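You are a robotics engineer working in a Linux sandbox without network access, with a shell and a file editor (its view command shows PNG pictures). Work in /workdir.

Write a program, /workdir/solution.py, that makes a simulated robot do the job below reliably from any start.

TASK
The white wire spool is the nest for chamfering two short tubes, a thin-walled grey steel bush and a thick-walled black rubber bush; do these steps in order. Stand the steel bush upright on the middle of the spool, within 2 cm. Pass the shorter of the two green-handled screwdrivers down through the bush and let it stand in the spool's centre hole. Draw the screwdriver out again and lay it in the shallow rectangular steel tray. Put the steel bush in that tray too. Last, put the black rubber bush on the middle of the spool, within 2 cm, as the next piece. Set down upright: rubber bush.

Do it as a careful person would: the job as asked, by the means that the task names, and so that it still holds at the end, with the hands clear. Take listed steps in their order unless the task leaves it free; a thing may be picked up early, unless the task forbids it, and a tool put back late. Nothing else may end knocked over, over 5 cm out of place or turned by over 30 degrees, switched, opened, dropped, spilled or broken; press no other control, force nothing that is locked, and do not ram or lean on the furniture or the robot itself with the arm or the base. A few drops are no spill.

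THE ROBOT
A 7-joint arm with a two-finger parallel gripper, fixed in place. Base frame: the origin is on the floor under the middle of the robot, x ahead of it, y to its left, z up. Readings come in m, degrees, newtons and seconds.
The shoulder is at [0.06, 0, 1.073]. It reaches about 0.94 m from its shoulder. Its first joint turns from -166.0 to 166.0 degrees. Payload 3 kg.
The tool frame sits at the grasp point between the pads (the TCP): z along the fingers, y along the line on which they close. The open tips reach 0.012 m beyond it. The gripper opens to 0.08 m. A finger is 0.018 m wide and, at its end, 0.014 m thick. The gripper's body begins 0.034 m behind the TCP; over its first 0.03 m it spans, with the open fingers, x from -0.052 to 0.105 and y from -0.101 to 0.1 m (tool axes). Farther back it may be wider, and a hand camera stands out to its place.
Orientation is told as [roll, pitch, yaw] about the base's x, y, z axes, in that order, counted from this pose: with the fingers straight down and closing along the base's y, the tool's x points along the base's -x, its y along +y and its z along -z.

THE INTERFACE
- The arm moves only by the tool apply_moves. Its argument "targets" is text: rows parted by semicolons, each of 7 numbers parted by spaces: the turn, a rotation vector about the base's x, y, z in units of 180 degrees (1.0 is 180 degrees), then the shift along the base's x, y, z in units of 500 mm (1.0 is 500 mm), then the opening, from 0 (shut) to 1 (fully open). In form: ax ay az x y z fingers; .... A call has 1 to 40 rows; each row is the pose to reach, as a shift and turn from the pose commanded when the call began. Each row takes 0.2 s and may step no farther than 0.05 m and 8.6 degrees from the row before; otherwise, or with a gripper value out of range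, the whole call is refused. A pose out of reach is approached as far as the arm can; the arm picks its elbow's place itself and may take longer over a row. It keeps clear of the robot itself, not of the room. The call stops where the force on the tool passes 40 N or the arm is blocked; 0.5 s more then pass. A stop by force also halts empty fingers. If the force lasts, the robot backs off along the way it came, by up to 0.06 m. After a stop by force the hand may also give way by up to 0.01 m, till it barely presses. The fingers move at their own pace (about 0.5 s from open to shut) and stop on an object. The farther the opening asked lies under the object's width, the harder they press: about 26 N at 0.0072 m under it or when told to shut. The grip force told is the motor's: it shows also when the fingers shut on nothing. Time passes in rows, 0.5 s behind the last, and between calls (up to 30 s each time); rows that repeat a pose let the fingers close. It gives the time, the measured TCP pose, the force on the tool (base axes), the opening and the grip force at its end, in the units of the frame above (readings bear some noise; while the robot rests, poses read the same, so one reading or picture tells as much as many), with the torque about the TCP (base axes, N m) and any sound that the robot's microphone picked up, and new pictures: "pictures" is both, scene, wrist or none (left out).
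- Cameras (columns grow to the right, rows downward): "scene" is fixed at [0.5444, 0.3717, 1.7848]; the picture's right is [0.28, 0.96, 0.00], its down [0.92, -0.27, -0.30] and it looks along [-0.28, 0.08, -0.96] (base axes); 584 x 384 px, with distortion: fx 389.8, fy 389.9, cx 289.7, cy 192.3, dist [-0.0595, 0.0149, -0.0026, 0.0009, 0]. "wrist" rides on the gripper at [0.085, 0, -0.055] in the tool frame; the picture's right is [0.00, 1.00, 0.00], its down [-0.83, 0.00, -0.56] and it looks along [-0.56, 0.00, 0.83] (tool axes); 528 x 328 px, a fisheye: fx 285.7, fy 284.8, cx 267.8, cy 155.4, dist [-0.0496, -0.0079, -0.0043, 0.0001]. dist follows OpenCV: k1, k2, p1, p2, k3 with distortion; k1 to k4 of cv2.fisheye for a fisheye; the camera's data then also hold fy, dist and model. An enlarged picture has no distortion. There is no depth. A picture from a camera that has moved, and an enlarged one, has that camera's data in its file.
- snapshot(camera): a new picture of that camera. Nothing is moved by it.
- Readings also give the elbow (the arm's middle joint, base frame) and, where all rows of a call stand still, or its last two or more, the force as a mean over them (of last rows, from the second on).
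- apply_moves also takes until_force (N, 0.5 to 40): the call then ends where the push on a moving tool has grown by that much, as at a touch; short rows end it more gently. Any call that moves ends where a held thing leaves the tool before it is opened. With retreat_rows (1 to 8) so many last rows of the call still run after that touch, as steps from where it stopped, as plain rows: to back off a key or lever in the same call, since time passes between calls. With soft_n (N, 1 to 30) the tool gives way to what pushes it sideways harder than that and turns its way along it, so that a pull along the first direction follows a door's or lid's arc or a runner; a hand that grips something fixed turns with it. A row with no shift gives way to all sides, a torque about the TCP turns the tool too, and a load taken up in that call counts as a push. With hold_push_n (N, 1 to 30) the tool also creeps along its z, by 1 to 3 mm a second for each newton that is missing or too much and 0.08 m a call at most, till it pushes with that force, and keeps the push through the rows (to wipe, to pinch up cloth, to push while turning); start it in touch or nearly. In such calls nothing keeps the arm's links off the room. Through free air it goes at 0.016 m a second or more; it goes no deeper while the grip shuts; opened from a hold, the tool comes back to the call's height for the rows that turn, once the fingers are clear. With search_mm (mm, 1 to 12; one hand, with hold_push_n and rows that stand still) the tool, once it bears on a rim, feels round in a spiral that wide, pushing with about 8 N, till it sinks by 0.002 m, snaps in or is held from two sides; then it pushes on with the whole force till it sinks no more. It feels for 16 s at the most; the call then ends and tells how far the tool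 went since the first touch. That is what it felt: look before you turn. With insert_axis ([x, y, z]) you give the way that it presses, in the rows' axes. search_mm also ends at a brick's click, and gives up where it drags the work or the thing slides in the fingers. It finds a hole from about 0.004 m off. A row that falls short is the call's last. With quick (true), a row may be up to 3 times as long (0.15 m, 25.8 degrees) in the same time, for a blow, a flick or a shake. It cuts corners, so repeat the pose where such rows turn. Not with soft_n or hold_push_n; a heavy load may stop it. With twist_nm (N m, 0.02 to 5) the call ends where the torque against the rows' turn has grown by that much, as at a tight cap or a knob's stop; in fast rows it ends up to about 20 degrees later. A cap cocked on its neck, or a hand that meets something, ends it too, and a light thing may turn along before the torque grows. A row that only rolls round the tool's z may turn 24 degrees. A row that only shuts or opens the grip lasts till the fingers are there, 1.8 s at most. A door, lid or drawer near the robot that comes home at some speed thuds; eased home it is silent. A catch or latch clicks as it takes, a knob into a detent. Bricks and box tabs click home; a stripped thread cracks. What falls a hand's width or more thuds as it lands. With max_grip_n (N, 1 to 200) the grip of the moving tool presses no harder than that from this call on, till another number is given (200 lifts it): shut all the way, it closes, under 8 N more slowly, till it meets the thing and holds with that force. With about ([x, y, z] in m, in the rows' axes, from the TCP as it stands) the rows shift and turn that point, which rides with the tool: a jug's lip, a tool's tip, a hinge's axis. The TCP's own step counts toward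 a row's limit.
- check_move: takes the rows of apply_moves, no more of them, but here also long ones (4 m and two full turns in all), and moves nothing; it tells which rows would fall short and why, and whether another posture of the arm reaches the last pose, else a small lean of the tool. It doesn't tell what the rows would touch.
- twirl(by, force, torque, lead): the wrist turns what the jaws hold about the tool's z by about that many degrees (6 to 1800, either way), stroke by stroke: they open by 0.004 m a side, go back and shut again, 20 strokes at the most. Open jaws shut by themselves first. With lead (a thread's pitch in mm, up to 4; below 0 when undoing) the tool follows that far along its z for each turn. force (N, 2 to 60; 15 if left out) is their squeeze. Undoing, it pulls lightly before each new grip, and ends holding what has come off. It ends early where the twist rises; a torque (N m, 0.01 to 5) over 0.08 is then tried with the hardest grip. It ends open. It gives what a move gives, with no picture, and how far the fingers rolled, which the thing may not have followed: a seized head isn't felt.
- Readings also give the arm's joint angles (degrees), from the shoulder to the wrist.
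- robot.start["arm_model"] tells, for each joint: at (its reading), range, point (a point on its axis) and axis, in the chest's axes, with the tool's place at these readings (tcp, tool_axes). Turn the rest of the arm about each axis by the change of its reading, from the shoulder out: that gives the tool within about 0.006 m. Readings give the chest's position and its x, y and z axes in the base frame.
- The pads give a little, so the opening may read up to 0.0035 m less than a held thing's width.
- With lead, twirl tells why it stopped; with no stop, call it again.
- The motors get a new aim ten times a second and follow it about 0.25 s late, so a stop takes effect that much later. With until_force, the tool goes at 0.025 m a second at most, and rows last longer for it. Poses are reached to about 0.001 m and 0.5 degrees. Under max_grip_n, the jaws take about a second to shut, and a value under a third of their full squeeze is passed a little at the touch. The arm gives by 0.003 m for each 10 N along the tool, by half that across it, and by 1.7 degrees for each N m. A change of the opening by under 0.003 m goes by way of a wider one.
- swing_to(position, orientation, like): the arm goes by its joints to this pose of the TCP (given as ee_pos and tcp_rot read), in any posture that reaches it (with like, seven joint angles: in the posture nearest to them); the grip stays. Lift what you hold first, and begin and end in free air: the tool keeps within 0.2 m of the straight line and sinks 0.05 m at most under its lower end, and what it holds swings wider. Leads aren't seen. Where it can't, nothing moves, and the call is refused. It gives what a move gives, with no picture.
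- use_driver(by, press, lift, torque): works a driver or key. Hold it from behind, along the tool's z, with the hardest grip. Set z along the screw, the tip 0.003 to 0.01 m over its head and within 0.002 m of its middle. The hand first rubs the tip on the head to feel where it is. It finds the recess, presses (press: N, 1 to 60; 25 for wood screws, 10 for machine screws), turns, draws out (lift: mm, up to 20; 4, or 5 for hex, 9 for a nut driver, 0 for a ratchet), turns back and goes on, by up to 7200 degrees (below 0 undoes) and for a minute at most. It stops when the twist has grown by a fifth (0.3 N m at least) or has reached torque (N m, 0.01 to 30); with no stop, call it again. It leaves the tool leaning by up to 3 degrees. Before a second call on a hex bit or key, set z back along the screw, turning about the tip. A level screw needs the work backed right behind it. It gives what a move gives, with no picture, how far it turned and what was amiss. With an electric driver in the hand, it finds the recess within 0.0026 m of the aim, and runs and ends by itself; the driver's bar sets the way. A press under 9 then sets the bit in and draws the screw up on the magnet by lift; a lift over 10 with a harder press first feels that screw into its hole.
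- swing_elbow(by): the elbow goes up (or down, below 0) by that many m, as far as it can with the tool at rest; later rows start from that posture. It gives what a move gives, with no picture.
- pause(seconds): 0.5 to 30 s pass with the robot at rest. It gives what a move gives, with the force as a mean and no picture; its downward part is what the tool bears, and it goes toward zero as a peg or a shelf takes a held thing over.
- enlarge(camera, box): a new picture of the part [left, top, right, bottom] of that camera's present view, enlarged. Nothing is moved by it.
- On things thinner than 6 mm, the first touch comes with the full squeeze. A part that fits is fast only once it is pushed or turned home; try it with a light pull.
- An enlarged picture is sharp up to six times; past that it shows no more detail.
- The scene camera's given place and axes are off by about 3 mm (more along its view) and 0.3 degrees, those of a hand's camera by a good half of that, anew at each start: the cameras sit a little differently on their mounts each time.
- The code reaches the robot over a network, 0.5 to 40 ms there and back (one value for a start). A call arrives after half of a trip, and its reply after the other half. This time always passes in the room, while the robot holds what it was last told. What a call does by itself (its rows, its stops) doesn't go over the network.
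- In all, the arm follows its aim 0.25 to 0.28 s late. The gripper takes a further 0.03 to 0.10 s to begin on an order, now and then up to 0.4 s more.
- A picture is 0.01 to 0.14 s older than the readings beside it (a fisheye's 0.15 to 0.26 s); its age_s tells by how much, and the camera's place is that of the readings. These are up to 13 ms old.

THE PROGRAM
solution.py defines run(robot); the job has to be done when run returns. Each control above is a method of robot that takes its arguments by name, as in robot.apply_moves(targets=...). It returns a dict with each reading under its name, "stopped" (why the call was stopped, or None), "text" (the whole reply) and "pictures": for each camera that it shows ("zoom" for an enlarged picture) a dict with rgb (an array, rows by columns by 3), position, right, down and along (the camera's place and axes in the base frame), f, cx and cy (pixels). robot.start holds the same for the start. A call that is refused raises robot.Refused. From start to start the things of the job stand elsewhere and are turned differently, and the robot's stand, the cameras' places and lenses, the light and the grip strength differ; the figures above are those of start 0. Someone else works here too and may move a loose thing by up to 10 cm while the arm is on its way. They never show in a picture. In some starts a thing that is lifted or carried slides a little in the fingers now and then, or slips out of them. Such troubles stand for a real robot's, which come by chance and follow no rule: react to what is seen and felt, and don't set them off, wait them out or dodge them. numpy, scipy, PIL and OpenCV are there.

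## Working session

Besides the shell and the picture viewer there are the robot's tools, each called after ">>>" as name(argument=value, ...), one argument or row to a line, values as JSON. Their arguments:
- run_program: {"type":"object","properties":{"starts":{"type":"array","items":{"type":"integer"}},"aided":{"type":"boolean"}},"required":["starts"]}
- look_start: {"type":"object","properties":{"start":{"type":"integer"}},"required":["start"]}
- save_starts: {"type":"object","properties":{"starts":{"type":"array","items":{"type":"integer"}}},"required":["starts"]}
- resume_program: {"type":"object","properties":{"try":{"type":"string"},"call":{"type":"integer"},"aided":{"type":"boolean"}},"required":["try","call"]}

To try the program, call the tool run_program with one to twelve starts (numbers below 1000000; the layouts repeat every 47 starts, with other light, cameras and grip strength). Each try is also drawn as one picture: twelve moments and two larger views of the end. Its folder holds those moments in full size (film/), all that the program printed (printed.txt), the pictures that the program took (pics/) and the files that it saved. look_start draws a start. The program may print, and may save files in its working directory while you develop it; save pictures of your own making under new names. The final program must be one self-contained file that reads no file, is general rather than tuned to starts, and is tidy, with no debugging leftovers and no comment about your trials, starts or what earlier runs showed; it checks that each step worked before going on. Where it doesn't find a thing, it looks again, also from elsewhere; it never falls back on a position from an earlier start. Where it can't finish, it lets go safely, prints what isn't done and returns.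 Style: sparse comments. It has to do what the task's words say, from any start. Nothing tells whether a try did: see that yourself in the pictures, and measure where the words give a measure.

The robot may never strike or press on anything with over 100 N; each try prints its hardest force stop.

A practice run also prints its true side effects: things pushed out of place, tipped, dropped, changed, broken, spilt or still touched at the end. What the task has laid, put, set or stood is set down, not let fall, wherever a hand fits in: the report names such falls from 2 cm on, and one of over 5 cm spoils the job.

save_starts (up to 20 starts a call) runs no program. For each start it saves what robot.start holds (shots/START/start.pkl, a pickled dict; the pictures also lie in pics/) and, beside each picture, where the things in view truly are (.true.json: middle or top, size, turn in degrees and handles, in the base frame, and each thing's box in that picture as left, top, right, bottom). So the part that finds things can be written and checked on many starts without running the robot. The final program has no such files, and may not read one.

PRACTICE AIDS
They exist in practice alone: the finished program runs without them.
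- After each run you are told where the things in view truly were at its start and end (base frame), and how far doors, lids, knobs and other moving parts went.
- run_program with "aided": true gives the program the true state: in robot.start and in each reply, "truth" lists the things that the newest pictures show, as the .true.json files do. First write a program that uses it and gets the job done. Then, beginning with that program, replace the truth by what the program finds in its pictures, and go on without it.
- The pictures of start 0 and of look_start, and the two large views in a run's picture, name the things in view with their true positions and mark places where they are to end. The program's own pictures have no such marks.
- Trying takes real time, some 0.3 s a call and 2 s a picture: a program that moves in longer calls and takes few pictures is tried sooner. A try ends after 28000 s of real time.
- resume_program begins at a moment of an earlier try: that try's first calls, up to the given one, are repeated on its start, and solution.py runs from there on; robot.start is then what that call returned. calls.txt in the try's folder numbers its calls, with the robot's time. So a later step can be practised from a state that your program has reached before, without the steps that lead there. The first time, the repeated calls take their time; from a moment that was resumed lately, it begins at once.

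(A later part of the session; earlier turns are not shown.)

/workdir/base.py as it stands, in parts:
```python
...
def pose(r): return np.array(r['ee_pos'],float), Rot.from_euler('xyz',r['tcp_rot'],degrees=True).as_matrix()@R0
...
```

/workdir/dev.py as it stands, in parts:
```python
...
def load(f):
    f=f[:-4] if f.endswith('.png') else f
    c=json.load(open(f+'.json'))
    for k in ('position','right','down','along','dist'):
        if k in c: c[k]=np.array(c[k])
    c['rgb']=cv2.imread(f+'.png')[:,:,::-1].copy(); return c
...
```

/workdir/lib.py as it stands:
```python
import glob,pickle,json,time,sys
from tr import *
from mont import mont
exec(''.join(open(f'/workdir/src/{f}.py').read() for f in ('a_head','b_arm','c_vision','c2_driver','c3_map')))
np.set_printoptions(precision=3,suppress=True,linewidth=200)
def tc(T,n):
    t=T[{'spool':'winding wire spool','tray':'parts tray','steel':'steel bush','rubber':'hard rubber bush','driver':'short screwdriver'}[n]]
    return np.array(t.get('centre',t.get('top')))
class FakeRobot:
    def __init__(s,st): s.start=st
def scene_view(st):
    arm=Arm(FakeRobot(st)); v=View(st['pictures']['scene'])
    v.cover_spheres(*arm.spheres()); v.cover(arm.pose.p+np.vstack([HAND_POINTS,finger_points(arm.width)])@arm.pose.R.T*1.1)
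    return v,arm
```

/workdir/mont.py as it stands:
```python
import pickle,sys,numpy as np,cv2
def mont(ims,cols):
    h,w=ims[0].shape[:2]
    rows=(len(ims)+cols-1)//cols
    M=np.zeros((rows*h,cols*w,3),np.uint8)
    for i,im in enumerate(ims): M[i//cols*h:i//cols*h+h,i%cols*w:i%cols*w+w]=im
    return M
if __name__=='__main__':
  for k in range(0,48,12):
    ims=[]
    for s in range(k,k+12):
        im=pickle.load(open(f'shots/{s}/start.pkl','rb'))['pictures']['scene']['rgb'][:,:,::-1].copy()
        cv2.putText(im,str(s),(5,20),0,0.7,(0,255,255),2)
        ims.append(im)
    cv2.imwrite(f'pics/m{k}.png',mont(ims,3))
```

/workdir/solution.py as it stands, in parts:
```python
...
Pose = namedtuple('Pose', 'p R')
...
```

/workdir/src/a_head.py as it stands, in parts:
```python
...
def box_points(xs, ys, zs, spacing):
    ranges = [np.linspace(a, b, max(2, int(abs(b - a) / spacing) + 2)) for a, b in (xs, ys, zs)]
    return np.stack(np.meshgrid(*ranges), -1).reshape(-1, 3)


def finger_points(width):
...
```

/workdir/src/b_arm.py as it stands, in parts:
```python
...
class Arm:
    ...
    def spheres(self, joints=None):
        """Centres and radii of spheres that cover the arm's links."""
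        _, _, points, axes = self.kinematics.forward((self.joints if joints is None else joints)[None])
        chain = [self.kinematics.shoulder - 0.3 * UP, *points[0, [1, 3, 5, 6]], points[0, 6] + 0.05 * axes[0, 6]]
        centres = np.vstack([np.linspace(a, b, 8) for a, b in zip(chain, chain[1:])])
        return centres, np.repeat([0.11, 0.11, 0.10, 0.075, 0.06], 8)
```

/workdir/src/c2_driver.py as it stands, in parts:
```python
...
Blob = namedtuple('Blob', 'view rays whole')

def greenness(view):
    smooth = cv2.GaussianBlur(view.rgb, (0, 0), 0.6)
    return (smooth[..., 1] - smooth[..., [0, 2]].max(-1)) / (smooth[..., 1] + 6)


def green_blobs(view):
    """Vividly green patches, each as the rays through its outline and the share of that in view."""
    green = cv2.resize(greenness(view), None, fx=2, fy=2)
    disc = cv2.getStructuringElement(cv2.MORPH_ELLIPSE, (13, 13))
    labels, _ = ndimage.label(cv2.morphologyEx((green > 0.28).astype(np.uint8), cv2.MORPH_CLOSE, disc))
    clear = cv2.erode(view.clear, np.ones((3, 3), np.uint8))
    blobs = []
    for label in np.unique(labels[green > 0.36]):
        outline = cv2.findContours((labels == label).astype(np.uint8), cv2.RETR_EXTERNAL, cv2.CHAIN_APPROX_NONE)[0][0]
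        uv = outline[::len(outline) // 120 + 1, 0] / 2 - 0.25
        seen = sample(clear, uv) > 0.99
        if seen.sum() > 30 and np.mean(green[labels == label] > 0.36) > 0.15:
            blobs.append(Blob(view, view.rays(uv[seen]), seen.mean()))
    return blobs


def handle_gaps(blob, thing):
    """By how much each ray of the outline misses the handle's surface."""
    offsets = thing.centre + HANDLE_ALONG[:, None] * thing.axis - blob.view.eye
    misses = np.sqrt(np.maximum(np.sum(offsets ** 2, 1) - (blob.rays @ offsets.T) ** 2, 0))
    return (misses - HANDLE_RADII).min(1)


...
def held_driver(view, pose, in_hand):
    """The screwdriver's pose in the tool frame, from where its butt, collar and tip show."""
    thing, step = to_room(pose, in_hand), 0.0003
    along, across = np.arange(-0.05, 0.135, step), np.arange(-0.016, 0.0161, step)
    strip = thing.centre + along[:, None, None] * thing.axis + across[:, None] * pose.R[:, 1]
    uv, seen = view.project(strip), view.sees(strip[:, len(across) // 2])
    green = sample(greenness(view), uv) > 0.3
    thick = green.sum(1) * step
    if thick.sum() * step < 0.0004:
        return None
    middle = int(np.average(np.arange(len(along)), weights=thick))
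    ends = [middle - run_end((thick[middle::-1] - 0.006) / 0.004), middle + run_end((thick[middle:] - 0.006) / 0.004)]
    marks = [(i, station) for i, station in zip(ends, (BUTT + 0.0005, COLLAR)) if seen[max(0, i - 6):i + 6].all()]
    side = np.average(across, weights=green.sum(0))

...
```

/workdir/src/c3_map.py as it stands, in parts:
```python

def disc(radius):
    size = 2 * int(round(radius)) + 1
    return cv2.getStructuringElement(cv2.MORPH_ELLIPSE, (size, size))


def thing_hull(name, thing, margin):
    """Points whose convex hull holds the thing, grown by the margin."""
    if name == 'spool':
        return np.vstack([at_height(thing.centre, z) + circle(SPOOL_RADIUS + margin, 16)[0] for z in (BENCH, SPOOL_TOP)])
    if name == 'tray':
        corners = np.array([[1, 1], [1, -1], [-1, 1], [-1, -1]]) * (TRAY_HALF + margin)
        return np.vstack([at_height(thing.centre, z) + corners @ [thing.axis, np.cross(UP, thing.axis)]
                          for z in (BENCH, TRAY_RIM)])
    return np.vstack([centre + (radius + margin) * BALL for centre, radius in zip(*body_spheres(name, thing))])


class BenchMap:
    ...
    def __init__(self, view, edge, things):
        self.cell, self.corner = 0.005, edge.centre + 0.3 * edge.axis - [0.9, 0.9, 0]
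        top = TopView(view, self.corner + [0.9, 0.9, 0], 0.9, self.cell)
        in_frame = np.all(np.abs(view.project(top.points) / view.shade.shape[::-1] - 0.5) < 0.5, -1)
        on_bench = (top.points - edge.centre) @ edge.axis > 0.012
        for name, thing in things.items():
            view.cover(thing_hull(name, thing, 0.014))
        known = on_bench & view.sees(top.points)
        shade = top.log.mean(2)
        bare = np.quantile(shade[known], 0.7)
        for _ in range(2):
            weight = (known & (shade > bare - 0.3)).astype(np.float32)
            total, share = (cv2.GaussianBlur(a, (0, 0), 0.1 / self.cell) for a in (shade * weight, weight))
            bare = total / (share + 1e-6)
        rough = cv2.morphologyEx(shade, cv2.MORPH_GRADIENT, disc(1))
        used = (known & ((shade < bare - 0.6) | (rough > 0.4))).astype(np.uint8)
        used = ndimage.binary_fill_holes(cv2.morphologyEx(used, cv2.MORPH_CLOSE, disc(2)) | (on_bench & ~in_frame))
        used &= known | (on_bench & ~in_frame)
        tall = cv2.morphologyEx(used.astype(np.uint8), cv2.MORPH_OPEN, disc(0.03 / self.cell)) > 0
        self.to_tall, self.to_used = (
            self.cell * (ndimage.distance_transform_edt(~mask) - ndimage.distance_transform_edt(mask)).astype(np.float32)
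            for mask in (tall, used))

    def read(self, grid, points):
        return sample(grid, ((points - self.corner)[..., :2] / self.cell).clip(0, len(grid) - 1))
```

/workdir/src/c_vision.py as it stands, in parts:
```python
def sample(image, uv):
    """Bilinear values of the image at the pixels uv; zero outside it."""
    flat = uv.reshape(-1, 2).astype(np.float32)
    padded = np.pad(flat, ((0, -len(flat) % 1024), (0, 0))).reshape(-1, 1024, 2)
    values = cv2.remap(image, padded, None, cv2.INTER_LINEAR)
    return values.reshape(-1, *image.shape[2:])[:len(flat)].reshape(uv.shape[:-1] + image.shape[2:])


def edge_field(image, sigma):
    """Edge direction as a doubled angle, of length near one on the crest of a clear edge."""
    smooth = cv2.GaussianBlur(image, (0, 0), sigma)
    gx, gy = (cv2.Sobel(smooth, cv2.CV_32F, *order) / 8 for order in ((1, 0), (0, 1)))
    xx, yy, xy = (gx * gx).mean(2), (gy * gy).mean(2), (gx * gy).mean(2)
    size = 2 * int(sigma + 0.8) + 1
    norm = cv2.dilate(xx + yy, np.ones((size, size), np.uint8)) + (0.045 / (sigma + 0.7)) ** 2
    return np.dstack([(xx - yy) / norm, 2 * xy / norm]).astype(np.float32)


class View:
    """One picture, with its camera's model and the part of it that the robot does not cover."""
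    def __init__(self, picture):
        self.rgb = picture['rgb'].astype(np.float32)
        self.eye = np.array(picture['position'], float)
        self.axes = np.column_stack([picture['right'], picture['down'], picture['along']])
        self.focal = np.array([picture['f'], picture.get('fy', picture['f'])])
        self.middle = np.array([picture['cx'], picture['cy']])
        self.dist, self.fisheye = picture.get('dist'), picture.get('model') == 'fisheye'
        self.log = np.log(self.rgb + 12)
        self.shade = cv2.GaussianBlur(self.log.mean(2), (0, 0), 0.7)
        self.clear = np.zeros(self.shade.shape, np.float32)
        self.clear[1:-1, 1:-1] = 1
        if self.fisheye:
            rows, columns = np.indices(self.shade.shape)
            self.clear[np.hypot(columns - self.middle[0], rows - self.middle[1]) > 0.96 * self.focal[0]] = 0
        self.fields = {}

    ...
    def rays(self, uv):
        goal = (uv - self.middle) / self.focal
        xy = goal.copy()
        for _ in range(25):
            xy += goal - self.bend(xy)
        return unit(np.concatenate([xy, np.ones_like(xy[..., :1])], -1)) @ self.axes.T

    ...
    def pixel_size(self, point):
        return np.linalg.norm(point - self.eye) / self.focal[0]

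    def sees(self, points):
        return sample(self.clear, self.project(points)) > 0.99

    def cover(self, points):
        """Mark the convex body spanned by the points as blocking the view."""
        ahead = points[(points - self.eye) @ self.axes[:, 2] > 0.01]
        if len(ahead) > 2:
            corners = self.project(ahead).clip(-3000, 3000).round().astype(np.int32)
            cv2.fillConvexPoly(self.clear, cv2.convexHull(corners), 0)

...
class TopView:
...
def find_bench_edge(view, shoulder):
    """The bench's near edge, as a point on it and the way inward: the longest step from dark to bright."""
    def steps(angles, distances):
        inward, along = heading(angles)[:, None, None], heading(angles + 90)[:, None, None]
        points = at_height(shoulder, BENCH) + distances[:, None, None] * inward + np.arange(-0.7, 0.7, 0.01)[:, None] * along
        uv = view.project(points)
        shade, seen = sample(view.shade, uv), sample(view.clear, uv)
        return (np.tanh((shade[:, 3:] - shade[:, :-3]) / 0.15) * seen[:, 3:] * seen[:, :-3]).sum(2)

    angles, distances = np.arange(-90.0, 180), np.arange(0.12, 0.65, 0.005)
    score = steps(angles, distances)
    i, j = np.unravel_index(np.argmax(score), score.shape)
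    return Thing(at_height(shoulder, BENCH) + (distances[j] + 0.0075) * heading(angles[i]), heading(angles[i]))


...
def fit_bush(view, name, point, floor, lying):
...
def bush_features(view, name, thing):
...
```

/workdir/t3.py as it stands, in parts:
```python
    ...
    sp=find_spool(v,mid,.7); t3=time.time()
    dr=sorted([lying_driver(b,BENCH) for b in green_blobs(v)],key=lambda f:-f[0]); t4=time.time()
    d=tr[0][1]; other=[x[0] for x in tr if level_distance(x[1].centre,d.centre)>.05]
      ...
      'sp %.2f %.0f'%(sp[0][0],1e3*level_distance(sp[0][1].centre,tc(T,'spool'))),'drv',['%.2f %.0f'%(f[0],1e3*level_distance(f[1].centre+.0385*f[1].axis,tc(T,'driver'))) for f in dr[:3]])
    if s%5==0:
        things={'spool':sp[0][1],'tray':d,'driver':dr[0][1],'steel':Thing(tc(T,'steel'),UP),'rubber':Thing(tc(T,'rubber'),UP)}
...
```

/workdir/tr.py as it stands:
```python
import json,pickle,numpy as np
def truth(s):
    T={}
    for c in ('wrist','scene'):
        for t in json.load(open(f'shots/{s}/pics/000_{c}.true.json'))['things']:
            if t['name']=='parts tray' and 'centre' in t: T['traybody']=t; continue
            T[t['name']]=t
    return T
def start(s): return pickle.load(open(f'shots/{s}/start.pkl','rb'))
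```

View /workdir/pics/a.png

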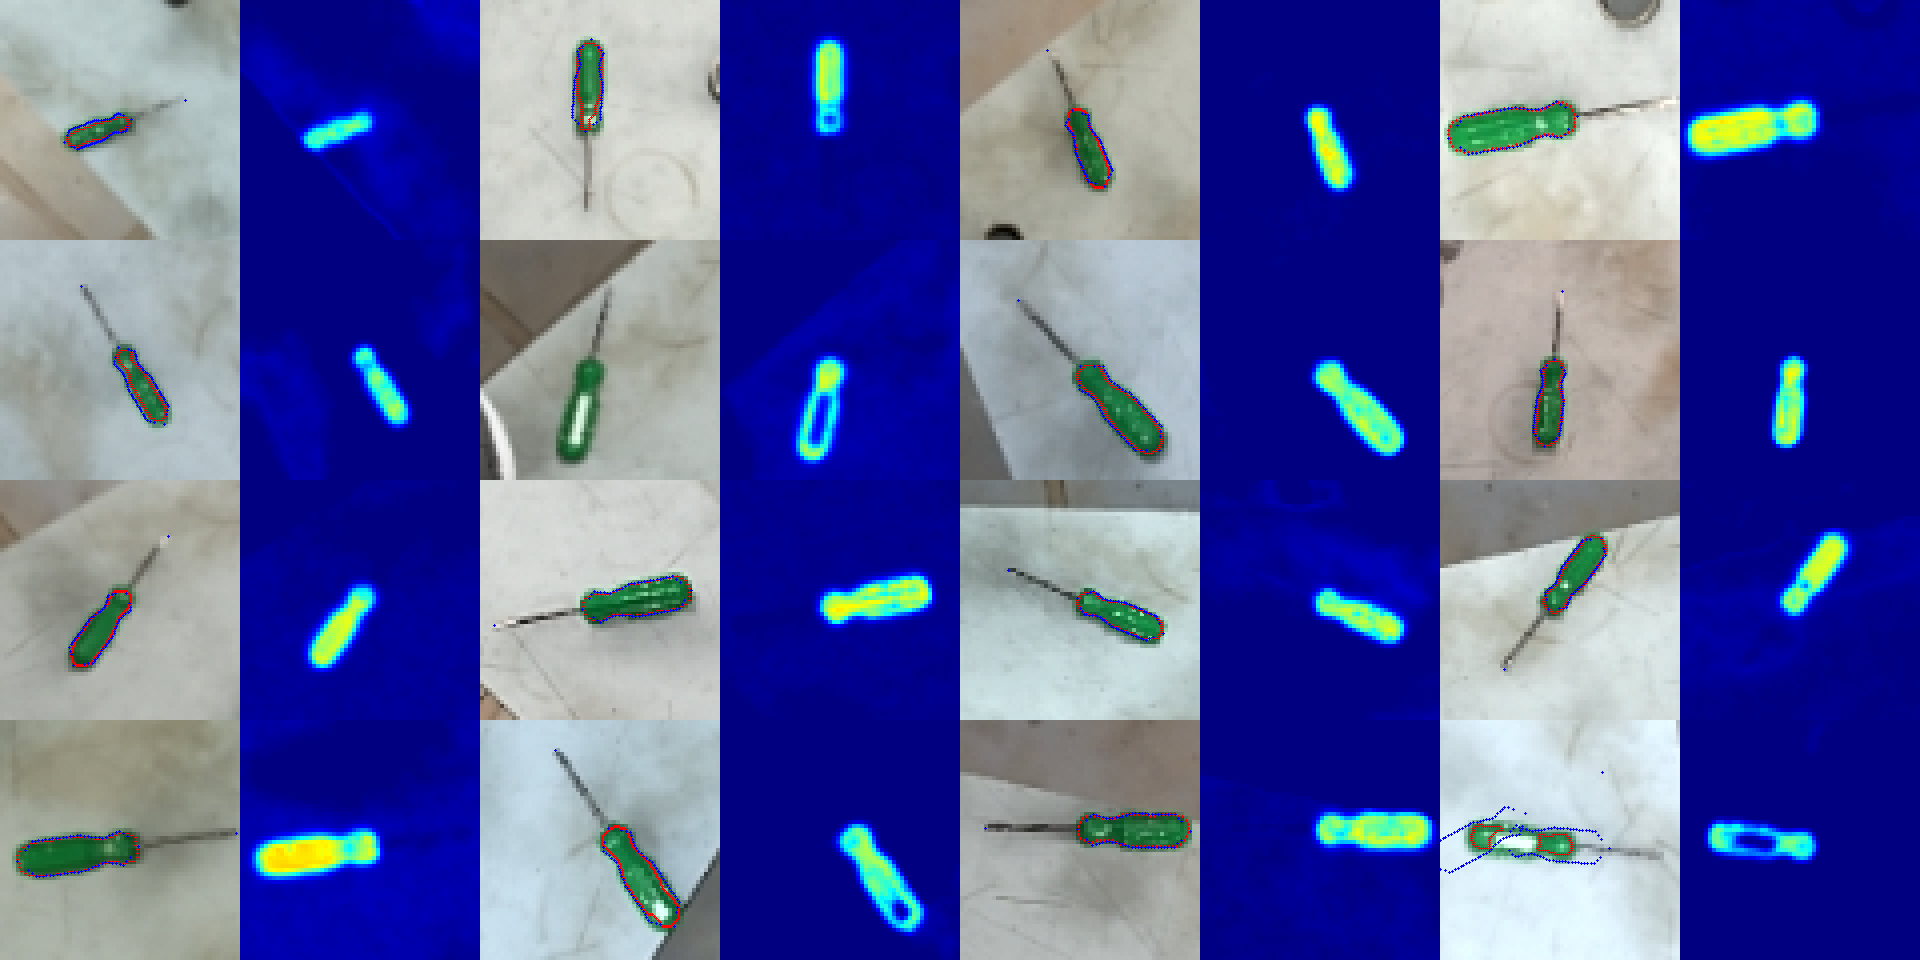

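```bash
cd /workdir && python - <<'E'
s=open('src/c_vision.py').read()
s=s.replace("""        self.axes = np.column_stack([picture['right'], picture['down'], picture['along']])
""","""        self.axes = Rotation.from_matrix(np.column_stack([picture['right'], picture['down'], picture['along']])).as_matrix()
""")
s=s.replace("def edge_field(",'''def disc(radius):
    size = 2 * int(round(radius)) + 1
    return cv2.getStructuringElement(cv2.MORPH_ELLIPSE, (size, size))


def edge_field(''',1)
s=s.replace("""    angles, distances = np.arange(-90.0, 180), np.arange(0.12, 0.65, 0.005)
    score = steps(angles, distances)
    i, j = np.unravel_index(np.argmax(score), score.shape)
""","""    angles, distances = np.arange(-180.0, 180, 1.5), np.arange(0.12, 0.65, 0.005)
    for _ in range(2):
        score = steps(angles, distances)
        i, j = np.unravel_index(np.argmax(score), score.shape)
        angles, i = angles[i] + np.linspace(-1.5, 1.5, 13), 6
""")
open('src/c_vision.py','w').write(s)
s=open('src/c2_driver.py').read()
a=s.index('def greenness'); b=s.index('def handle_gaps')
s=s[:a]+'''def greenness(view):
    """How green each pixel is, and the level from which it counts as part of a green handle."""
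    smooth = cv2.GaussianBlur(view.rgb, (0, 0), 0.6)
    green = (smooth[..., 1] - smooth[..., [0, 2]].max(-1)) / (smooth[..., 1] + 6)
    return green, np.maximum(0.15, 0.44 * cv2.dilate(cv2.GaussianBlur(green, (0, 0), 1.2), disc(18)))


def green_blobs(view, point):
    """Vividly green patches about as far away as the point, each as the rays through its outline."""
    green, level = (cv2.resize(image, None, fx=2, fy=2) for image in greenness(view))
    mask = cv2.morphologyEx((green > level).astype(np.uint8), cv2.MORPH_CLOSE, disc(min(14, 2 + 0.008 / view.pixel_size(point))))
    labels, _ = ndimage.label(mask)
    clear = cv2.erode(view.clear, disc(1))
    blobs = []
    for label in np.unique(labels[(green > 0.27) & (mask > 0)]):
        outline = cv2.findContours((labels == label).astype(np.uint8), cv2.RETR_EXTERNAL, cv2.CHAIN_APPROX_NONE)[0][0]
        uv = outline[::len(outline) // 120 + 1, 0] / 2 - 0.25
        seen = sample(clear, uv) > 0.99
        if seen.sum() > 30 and len(outline) * view.pixel_size(point) > 0.08 and np.mean(green[labels == label] > 0.27) > 0.1:
            blobs.append(Blob(view, view.rays(uv[seen]), seen.mean()))
    return blobs


'''+s[b:]
s=s.replace("green = sample(greenness(view), uv) > 0.3","green = sample(np.subtract(*greenness(view)), uv) > 0")
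open('src/c2_driver.py','w').write(s)
s=open('src/c3_map.py').read()
s=s[s.index('def thing_hull')-2:]
s=s.replace("""        rough = cv2.morphologyEx(shade, cv2.MORPH_GRADIENT, disc(1))
        used = (known & ((shade < bare - 0.6) | (rough > 0.4))).astype(np.uint8)
        used = ndimage.binary_fill_holes(cv2.morphologyEx(used, cv2.MORPH_CLOSE, disc(2)) | (on_bench & ~in_frame))
""","""        rough = cv2.morphologyEx(cv2.medianBlur(top.log, 3), cv2.MORPH_GRADIENT, disc(1)).max(2)
        used = (known & ((shade < bare - 0.6) | (rough > 0.15))).astype(np.uint8)
        used = ndimage.binary_fill_holes(cv2.morphologyEx(used, cv2.MORPH_CLOSE, disc(4)) | (on_bench & ~in_frame))
""")
s=s.replace("on_bench = (top.points - edge.centre) @ edge.axis > 0.012","on_bench = (top.points - edge.centre) @ edge.axis > 0.02").replace("thing_hull(name, thing, 0.014)","thing_hull(name, thing, 0.018)")
open('src/c3_map.py','w').write(s)
s=open('src/b_arm.py').read()
s=s.replace("np.repeat([0.11, 0.11, 0.10, 0.075, 0.06], 8)","np.repeat([0.11, 0.12, 0.125, 0.08, 0.06], 8)")
open('src/b_arm.py','w').write(s)
E
sed -i 's/green_blobs(v)/green_blobs(v,mid)/; s/if s%5==0/if s%5==1/' t3.py; python t3.py | awk '{print $1,$3,$4,$(NF-3),$(NF-2),$(NF-1),$NF}' | paste - - - 
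```

```text
0 45 0.39 ['1.00 6', '0.57 706']	1 0 0.33 2 drv ['1.00 3']	2 45 0.40 6 drv ['1.02 5']
3 0 0.33 ['0.93 2', '0.49 668']	4 44 0.44 10 drv ['0.98 10']	5 45 0.39 ['1.00 9', '0.34 649']
6 45 0.40 ['0.99 6', '0.79 585']	7 46 0.45 ['0.87 4', '0.32 751']	8 46 0.36 4 drv ['0.98 3']
9 0 0.43 4 drv ['0.96 4']	10 46 0.45 2 drv ['1.00 3']	11 46 0.44 8 drv ['1.03 8']
12 45 0.40 5 drv ['1.00 6']	13 1 0.38 ['0.97 5', '0.35 675']	14 0 0.34 5 drv ['0.99 3']
15 45 0.39 5 drv ['0.99 6']	16 1 0.33 3 drv ['0.83 3']	17 46 0.45 5 drv ['0.98 7']
18 44 0.44 4 drv ['0.99 7']	19 46 0.45 2 drv ['1.01 3']	20 44 0.45 1 drv ['0.99 2']
21 45 0.45 7 drv ['0.98 5']	22 45 0.35 11 drv ['0.99 10']	23 46 0.35 3 drv ['0.95 2']
24 45 0.44 ['0.96 11', '0.34 634']	25 45 0.40 2 drv ['1.02 5']	26 45 0.40 3 drv ['0.85 9']
27 0 0.33 3 drv ['1.01 4']	28 45 0.40 9 drv ['1.00 8']	29 46 0.39 ['0.94 13', '0.38 587']
30 44 0.40 7 drv ['0.91 7']	31 46 0.40 5 drv ['0.78 653']	32 44 0.40 6 drv ['0.97 7']
33 44 0.40 ['0.97 10', '0.33 642']	34 46 0.45 4 drv ['1.02 3']	35 1 0.32 6 drv ['1.01 5']
36 45 0.40 10 drv ['0.96 13']	37 45 0.39 ['1.00 9', '0.35 539']	38 44 0.35 3 drv ['0.98 2']
39 45 0.45 ['0.93 2', '0.36 663']	40 46 0.40 ['0.98 4', '0.62 715']	41 0 0.38 ['0.95 1', '0.74 487']
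42 1 0.38 2 drv ['0.99 1']	43 44 0.44 5 drv ['1.00 6']	44 1 0.38 9 drv ['1.00 9']
45 46 0.35 ['0.98 6', '0.49 633']	46 45 0.34 1 drv ['0.99 2']	47 46 0.40 ['1.01 7', '0.49 658']
48 0 0.33 9 drv ['0.97 7']	49 45 0.40 2 drv ['1.02 2']	50 0 0.33 6 drv ['1.01 6']
51 45 0.45 ['0.96 6', '0.31 620']	52 45 0.39 ['0.99 5', '0.37 657']	53 45 0.39 2 drv ['1.00 1']
54 45 0.44 8 drv ['0.96 8']	55 46 0.35 ['1.00 2', '0.53 680']	56 0 0.43 8 drv ['0.99 7']
57 45 0.44 4 drv ['0.84 6']	58 45 0.44 2 drv ['0.93 3']	59 45 0.39 1 drv ['0.95 0']
0.92179274559021 0.13354182243347168 0.031673431396484375 0.92179274559021 1.2365212440490723 0.13354182243347168 0.031673431396484375		
```

View /workdir/pics/a.png

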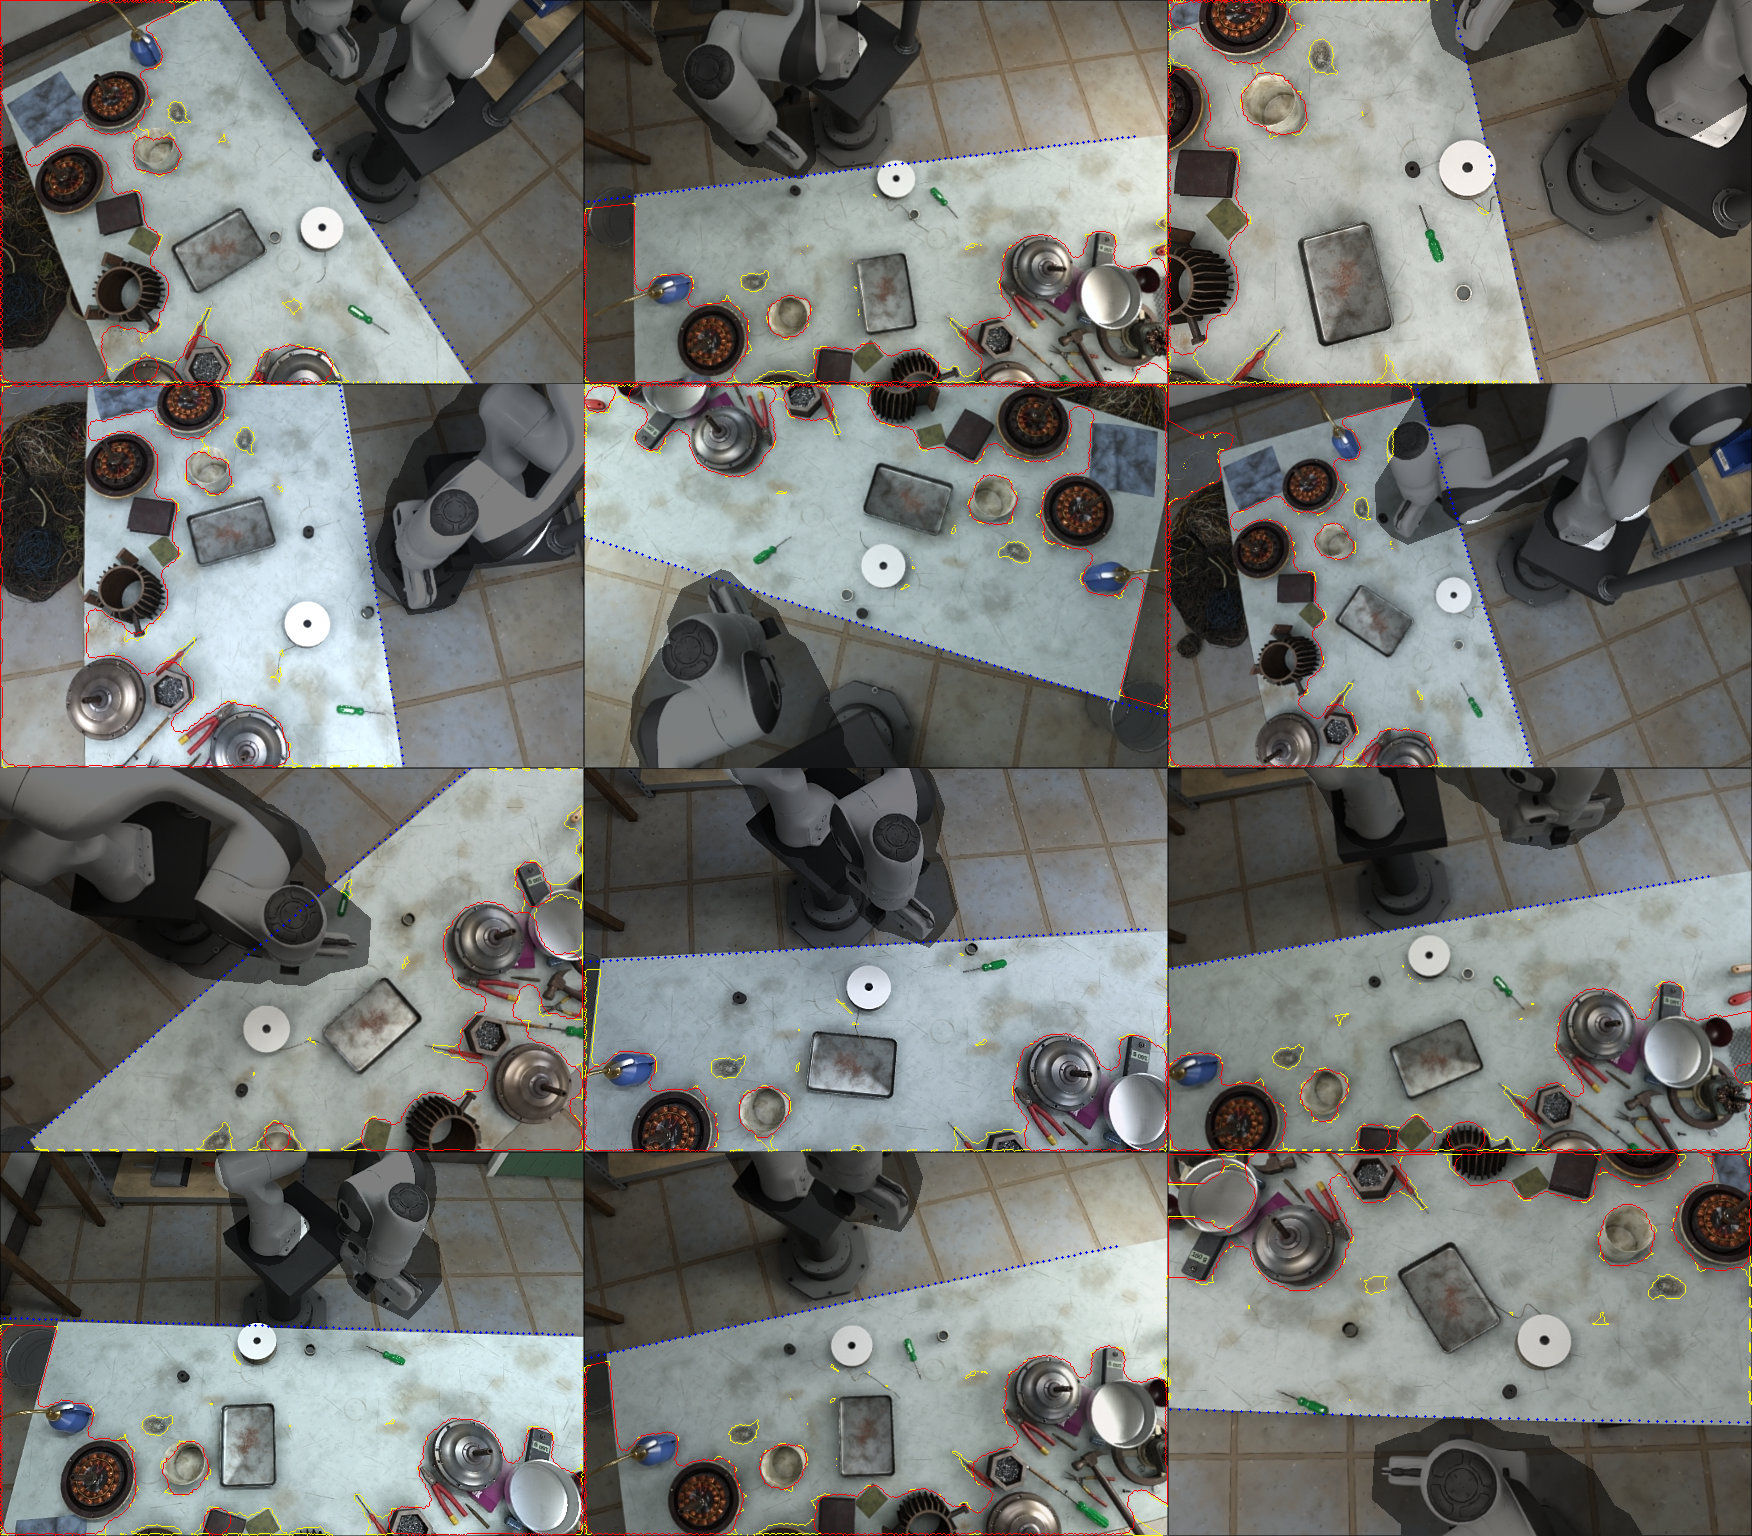

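```bash
cd /workdir && cat > t5.py <<'E'
from lib import *
def wrist_view(e):
    v=View(e['cam']); pose=Pose(e['p'],e['R'])
    fingers=finger_points(e['width'])
    for side in (1,-1):
        f=fingers[fingers[:,1]*side>0]
        v.cover(pose.p+(f[:,None]+0.0015*BALL).reshape(-1,3)@pose.R.T)
    for y in np.arange(-.11,.11,.02):
        v.cover(pose.p+box_points((-.02,.023),(y,y+.02),(-.032,-.05),.05)@pose.R.T)
    return v
TN={'steel':'steel bush','rubber':'hard rubber bush'}
ims=[]
for r in ('008_start0','008_start1'):
    L=pickle.load(open(f'runs/{r}/log.pkl','rb'))
    for i,e in enumerate(L):
        if e['cam']['rgb'].shape[0]!=328: continue
        v=wrist_view(e)
        if len(ims)<6 and i in (0,2,6,14,22,29):
            im=e['cam']['rgb'][:,:,::-1].copy(); im[v.clear<.5,2]=255; ims.append(im)
        for n,tn in TN.items():
            t=[t for t in e['truth'] if t['name']==tn]
            if not t or e['held']==n: continue
            c=np.array(t[0]['centre']); fl=t[0]['foot_top_z'][0]
            if not v.sees(c[None])[0] or np.linalg.norm(c-v.eye)>.3: continue
            out=[]
            for m in TN:
                for ly in (0,1):
                    th=fit_bush(v,m,c,fl,ly); f=bush_features(v,m,th)
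                    out.append('%s%d %.2f/%.2f'%(m[0],ly,f[0],f[1]))
                    if m==n and not ly: best=(th.centre-c)[:2]*1e3,np.array(f[2:])
            print(r[-1],i,n,'%.3f d%.2f'%(fl,np.linalg.norm(c-v.eye)),' '.join(out),*[np.round(b,2) for b in best])
cv2.imwrite('pics/a.png',mont(ims,3))
E
python t5.py
```

```text
0 0 steel 0.760 d0.19 s0 0.75/0.59 s1 0.51/0.23 r0 0.59/-0.03 r1 0.50/0.09 [-1.75 -0.25] [ 0.34 -1.96 -1.26 -0.97  0.23]
0 4 steel 0.815 d0.19 s0 0.83/0.40 s1 0.52/0.23 r0 0.64/-0.04 r1 0.53/0.20 [-1.5 -0.5] [ 0.66 -1.98 -1.55 -0.98  0.13]
0 15 steel 0.815 d0.18 s0 0.79/0.54 s1 0.60/0.29 r0 0.56/-0.01 r1 0.39/0.02 [0.25 2.25] [ 0.59 -2.08 -1.83 -0.94  0.18]
0 17 steel 0.815 d0.10 s0 0.14/0.22 s1 0.23/0.48 r0 0.19/0.15 r1 0.28/0.57 [ 3.  -0.5] [ 0.7  -1.58 -1.42 -1.08  0.25]
0 18 steel 0.815 d0.13 s0 0.51/0.18 s1 0.23/0.50 r0 0.32/-0.02 r1 0.30/0.67 [ 0.5  -0.25] [ 0.46 -1.63 -1.44 -1.1   0.24]
0 23 steel 0.815 d0.19 s0 0.56/0.44 s1 0.42/0.34 r0 0.61/-0.04 r1 0.59/0.23 [ 1.25 -2.25] [ 0.18 -2.35 -1.9  -0.57  0.14]
0 27 steel 0.764 d0.19 s0 0.51/0.45 s1 0.37/0.28 r0 0.53/0.14 r1 0.48/0.03 [ 2.  -0.5] [ 0.08 -1.88 -1.21 -0.16  0.34]
0 28 rubber 0.760 d0.19 s0 0.69/0.34 s1 0.30/0.67 r0 0.89/0.81 r1 0.54/0.16 [-0.5   0.25] [ 0.72 -1.94 -1.2  -1.16  0.21]
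0 32 rubber 0.815 d0.19 s0 0.65/0.35 s1 0.27/0.67 r0 0.85/0.83 r1 0.54/0.13 [-0.25  0.25] [ 0.75 -2.2  -1.5  -1.45  0.13]
1 0 steel 0.760 d0.19 s0 0.69/0.58 s1 0.40/0.27 r0 0.66/0.06 r1 0.46/0.06 [-1.25  0.75] [ 0.35 -1.64 -0.79 -0.7   0.31]
1 4 steel 0.815 d0.19 s0 0.85/0.45 s1 0.45/0.23 r0 0.73/0.01 r1 0.55/0.28 [-0.5   0.25] [ 0.47 -1.72 -1.37 -1.13  0.23]
1 8 steel 0.815 d0.18 s0 0.87/0.39 s1 0.59/0.37 r0 0.58/0.14 r1 0.57/0.09 [-0.25  1.5 ] [ 0.54 -2.12 -1.79 -1.09  0.19]
1 10 steel 0.815 d0.12 s0 0.63/0.47 s1 0.38/0.80 r0 0.46/-0.16 r1 0.49/0.74 [-1.   0.5] [ 0.04 -2.1  -1.   -0.62  0.15]
1 11 steel 0.815 d0.16 s0 0.66/0.66 s1 0.35/0.78 r0 0.76/0.18 r1 0.58/0.48 [-1.    0.75] [ 0.11 -1.76 -0.64 -0.36  0.13]
1 13 steel 0.815 d0.24 s0 0.68/0.51 s1 0.57/0.37 r0 0.50/0.03 r1 0.59/0.06 [ 0.75 -0.5 ] [ 0.26 -2.38 -1.47 -1.1   0.16]
1 14 steel 0.815 d0.22 s0 0.48/0.73 s1 0.59/0.14 r0 0.57/0.02 r1 0.58/0.17 [ 0.5 -1. ] [ 0.54 -2.39 -1.22 -0.53  0.1 ]
1 16 steel 0.815 d0.22 s0 0.72/0.53 s1 0.62/0.20 r0 0.64/-0.08 r1 0.61/0.10 [ 1. -1.] [ 0.55 -2.37 -1.13 -0.64  0.14]
1 17 steel 0.815 d0.22 s0 0.50/0.69 s1 0.60/0.16 r0 0.57/-0.01 r1 0.58/0.20 [ 0.5 -1. ] [ 0.58 -2.37 -1.22 -0.52  0.1 ]
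```

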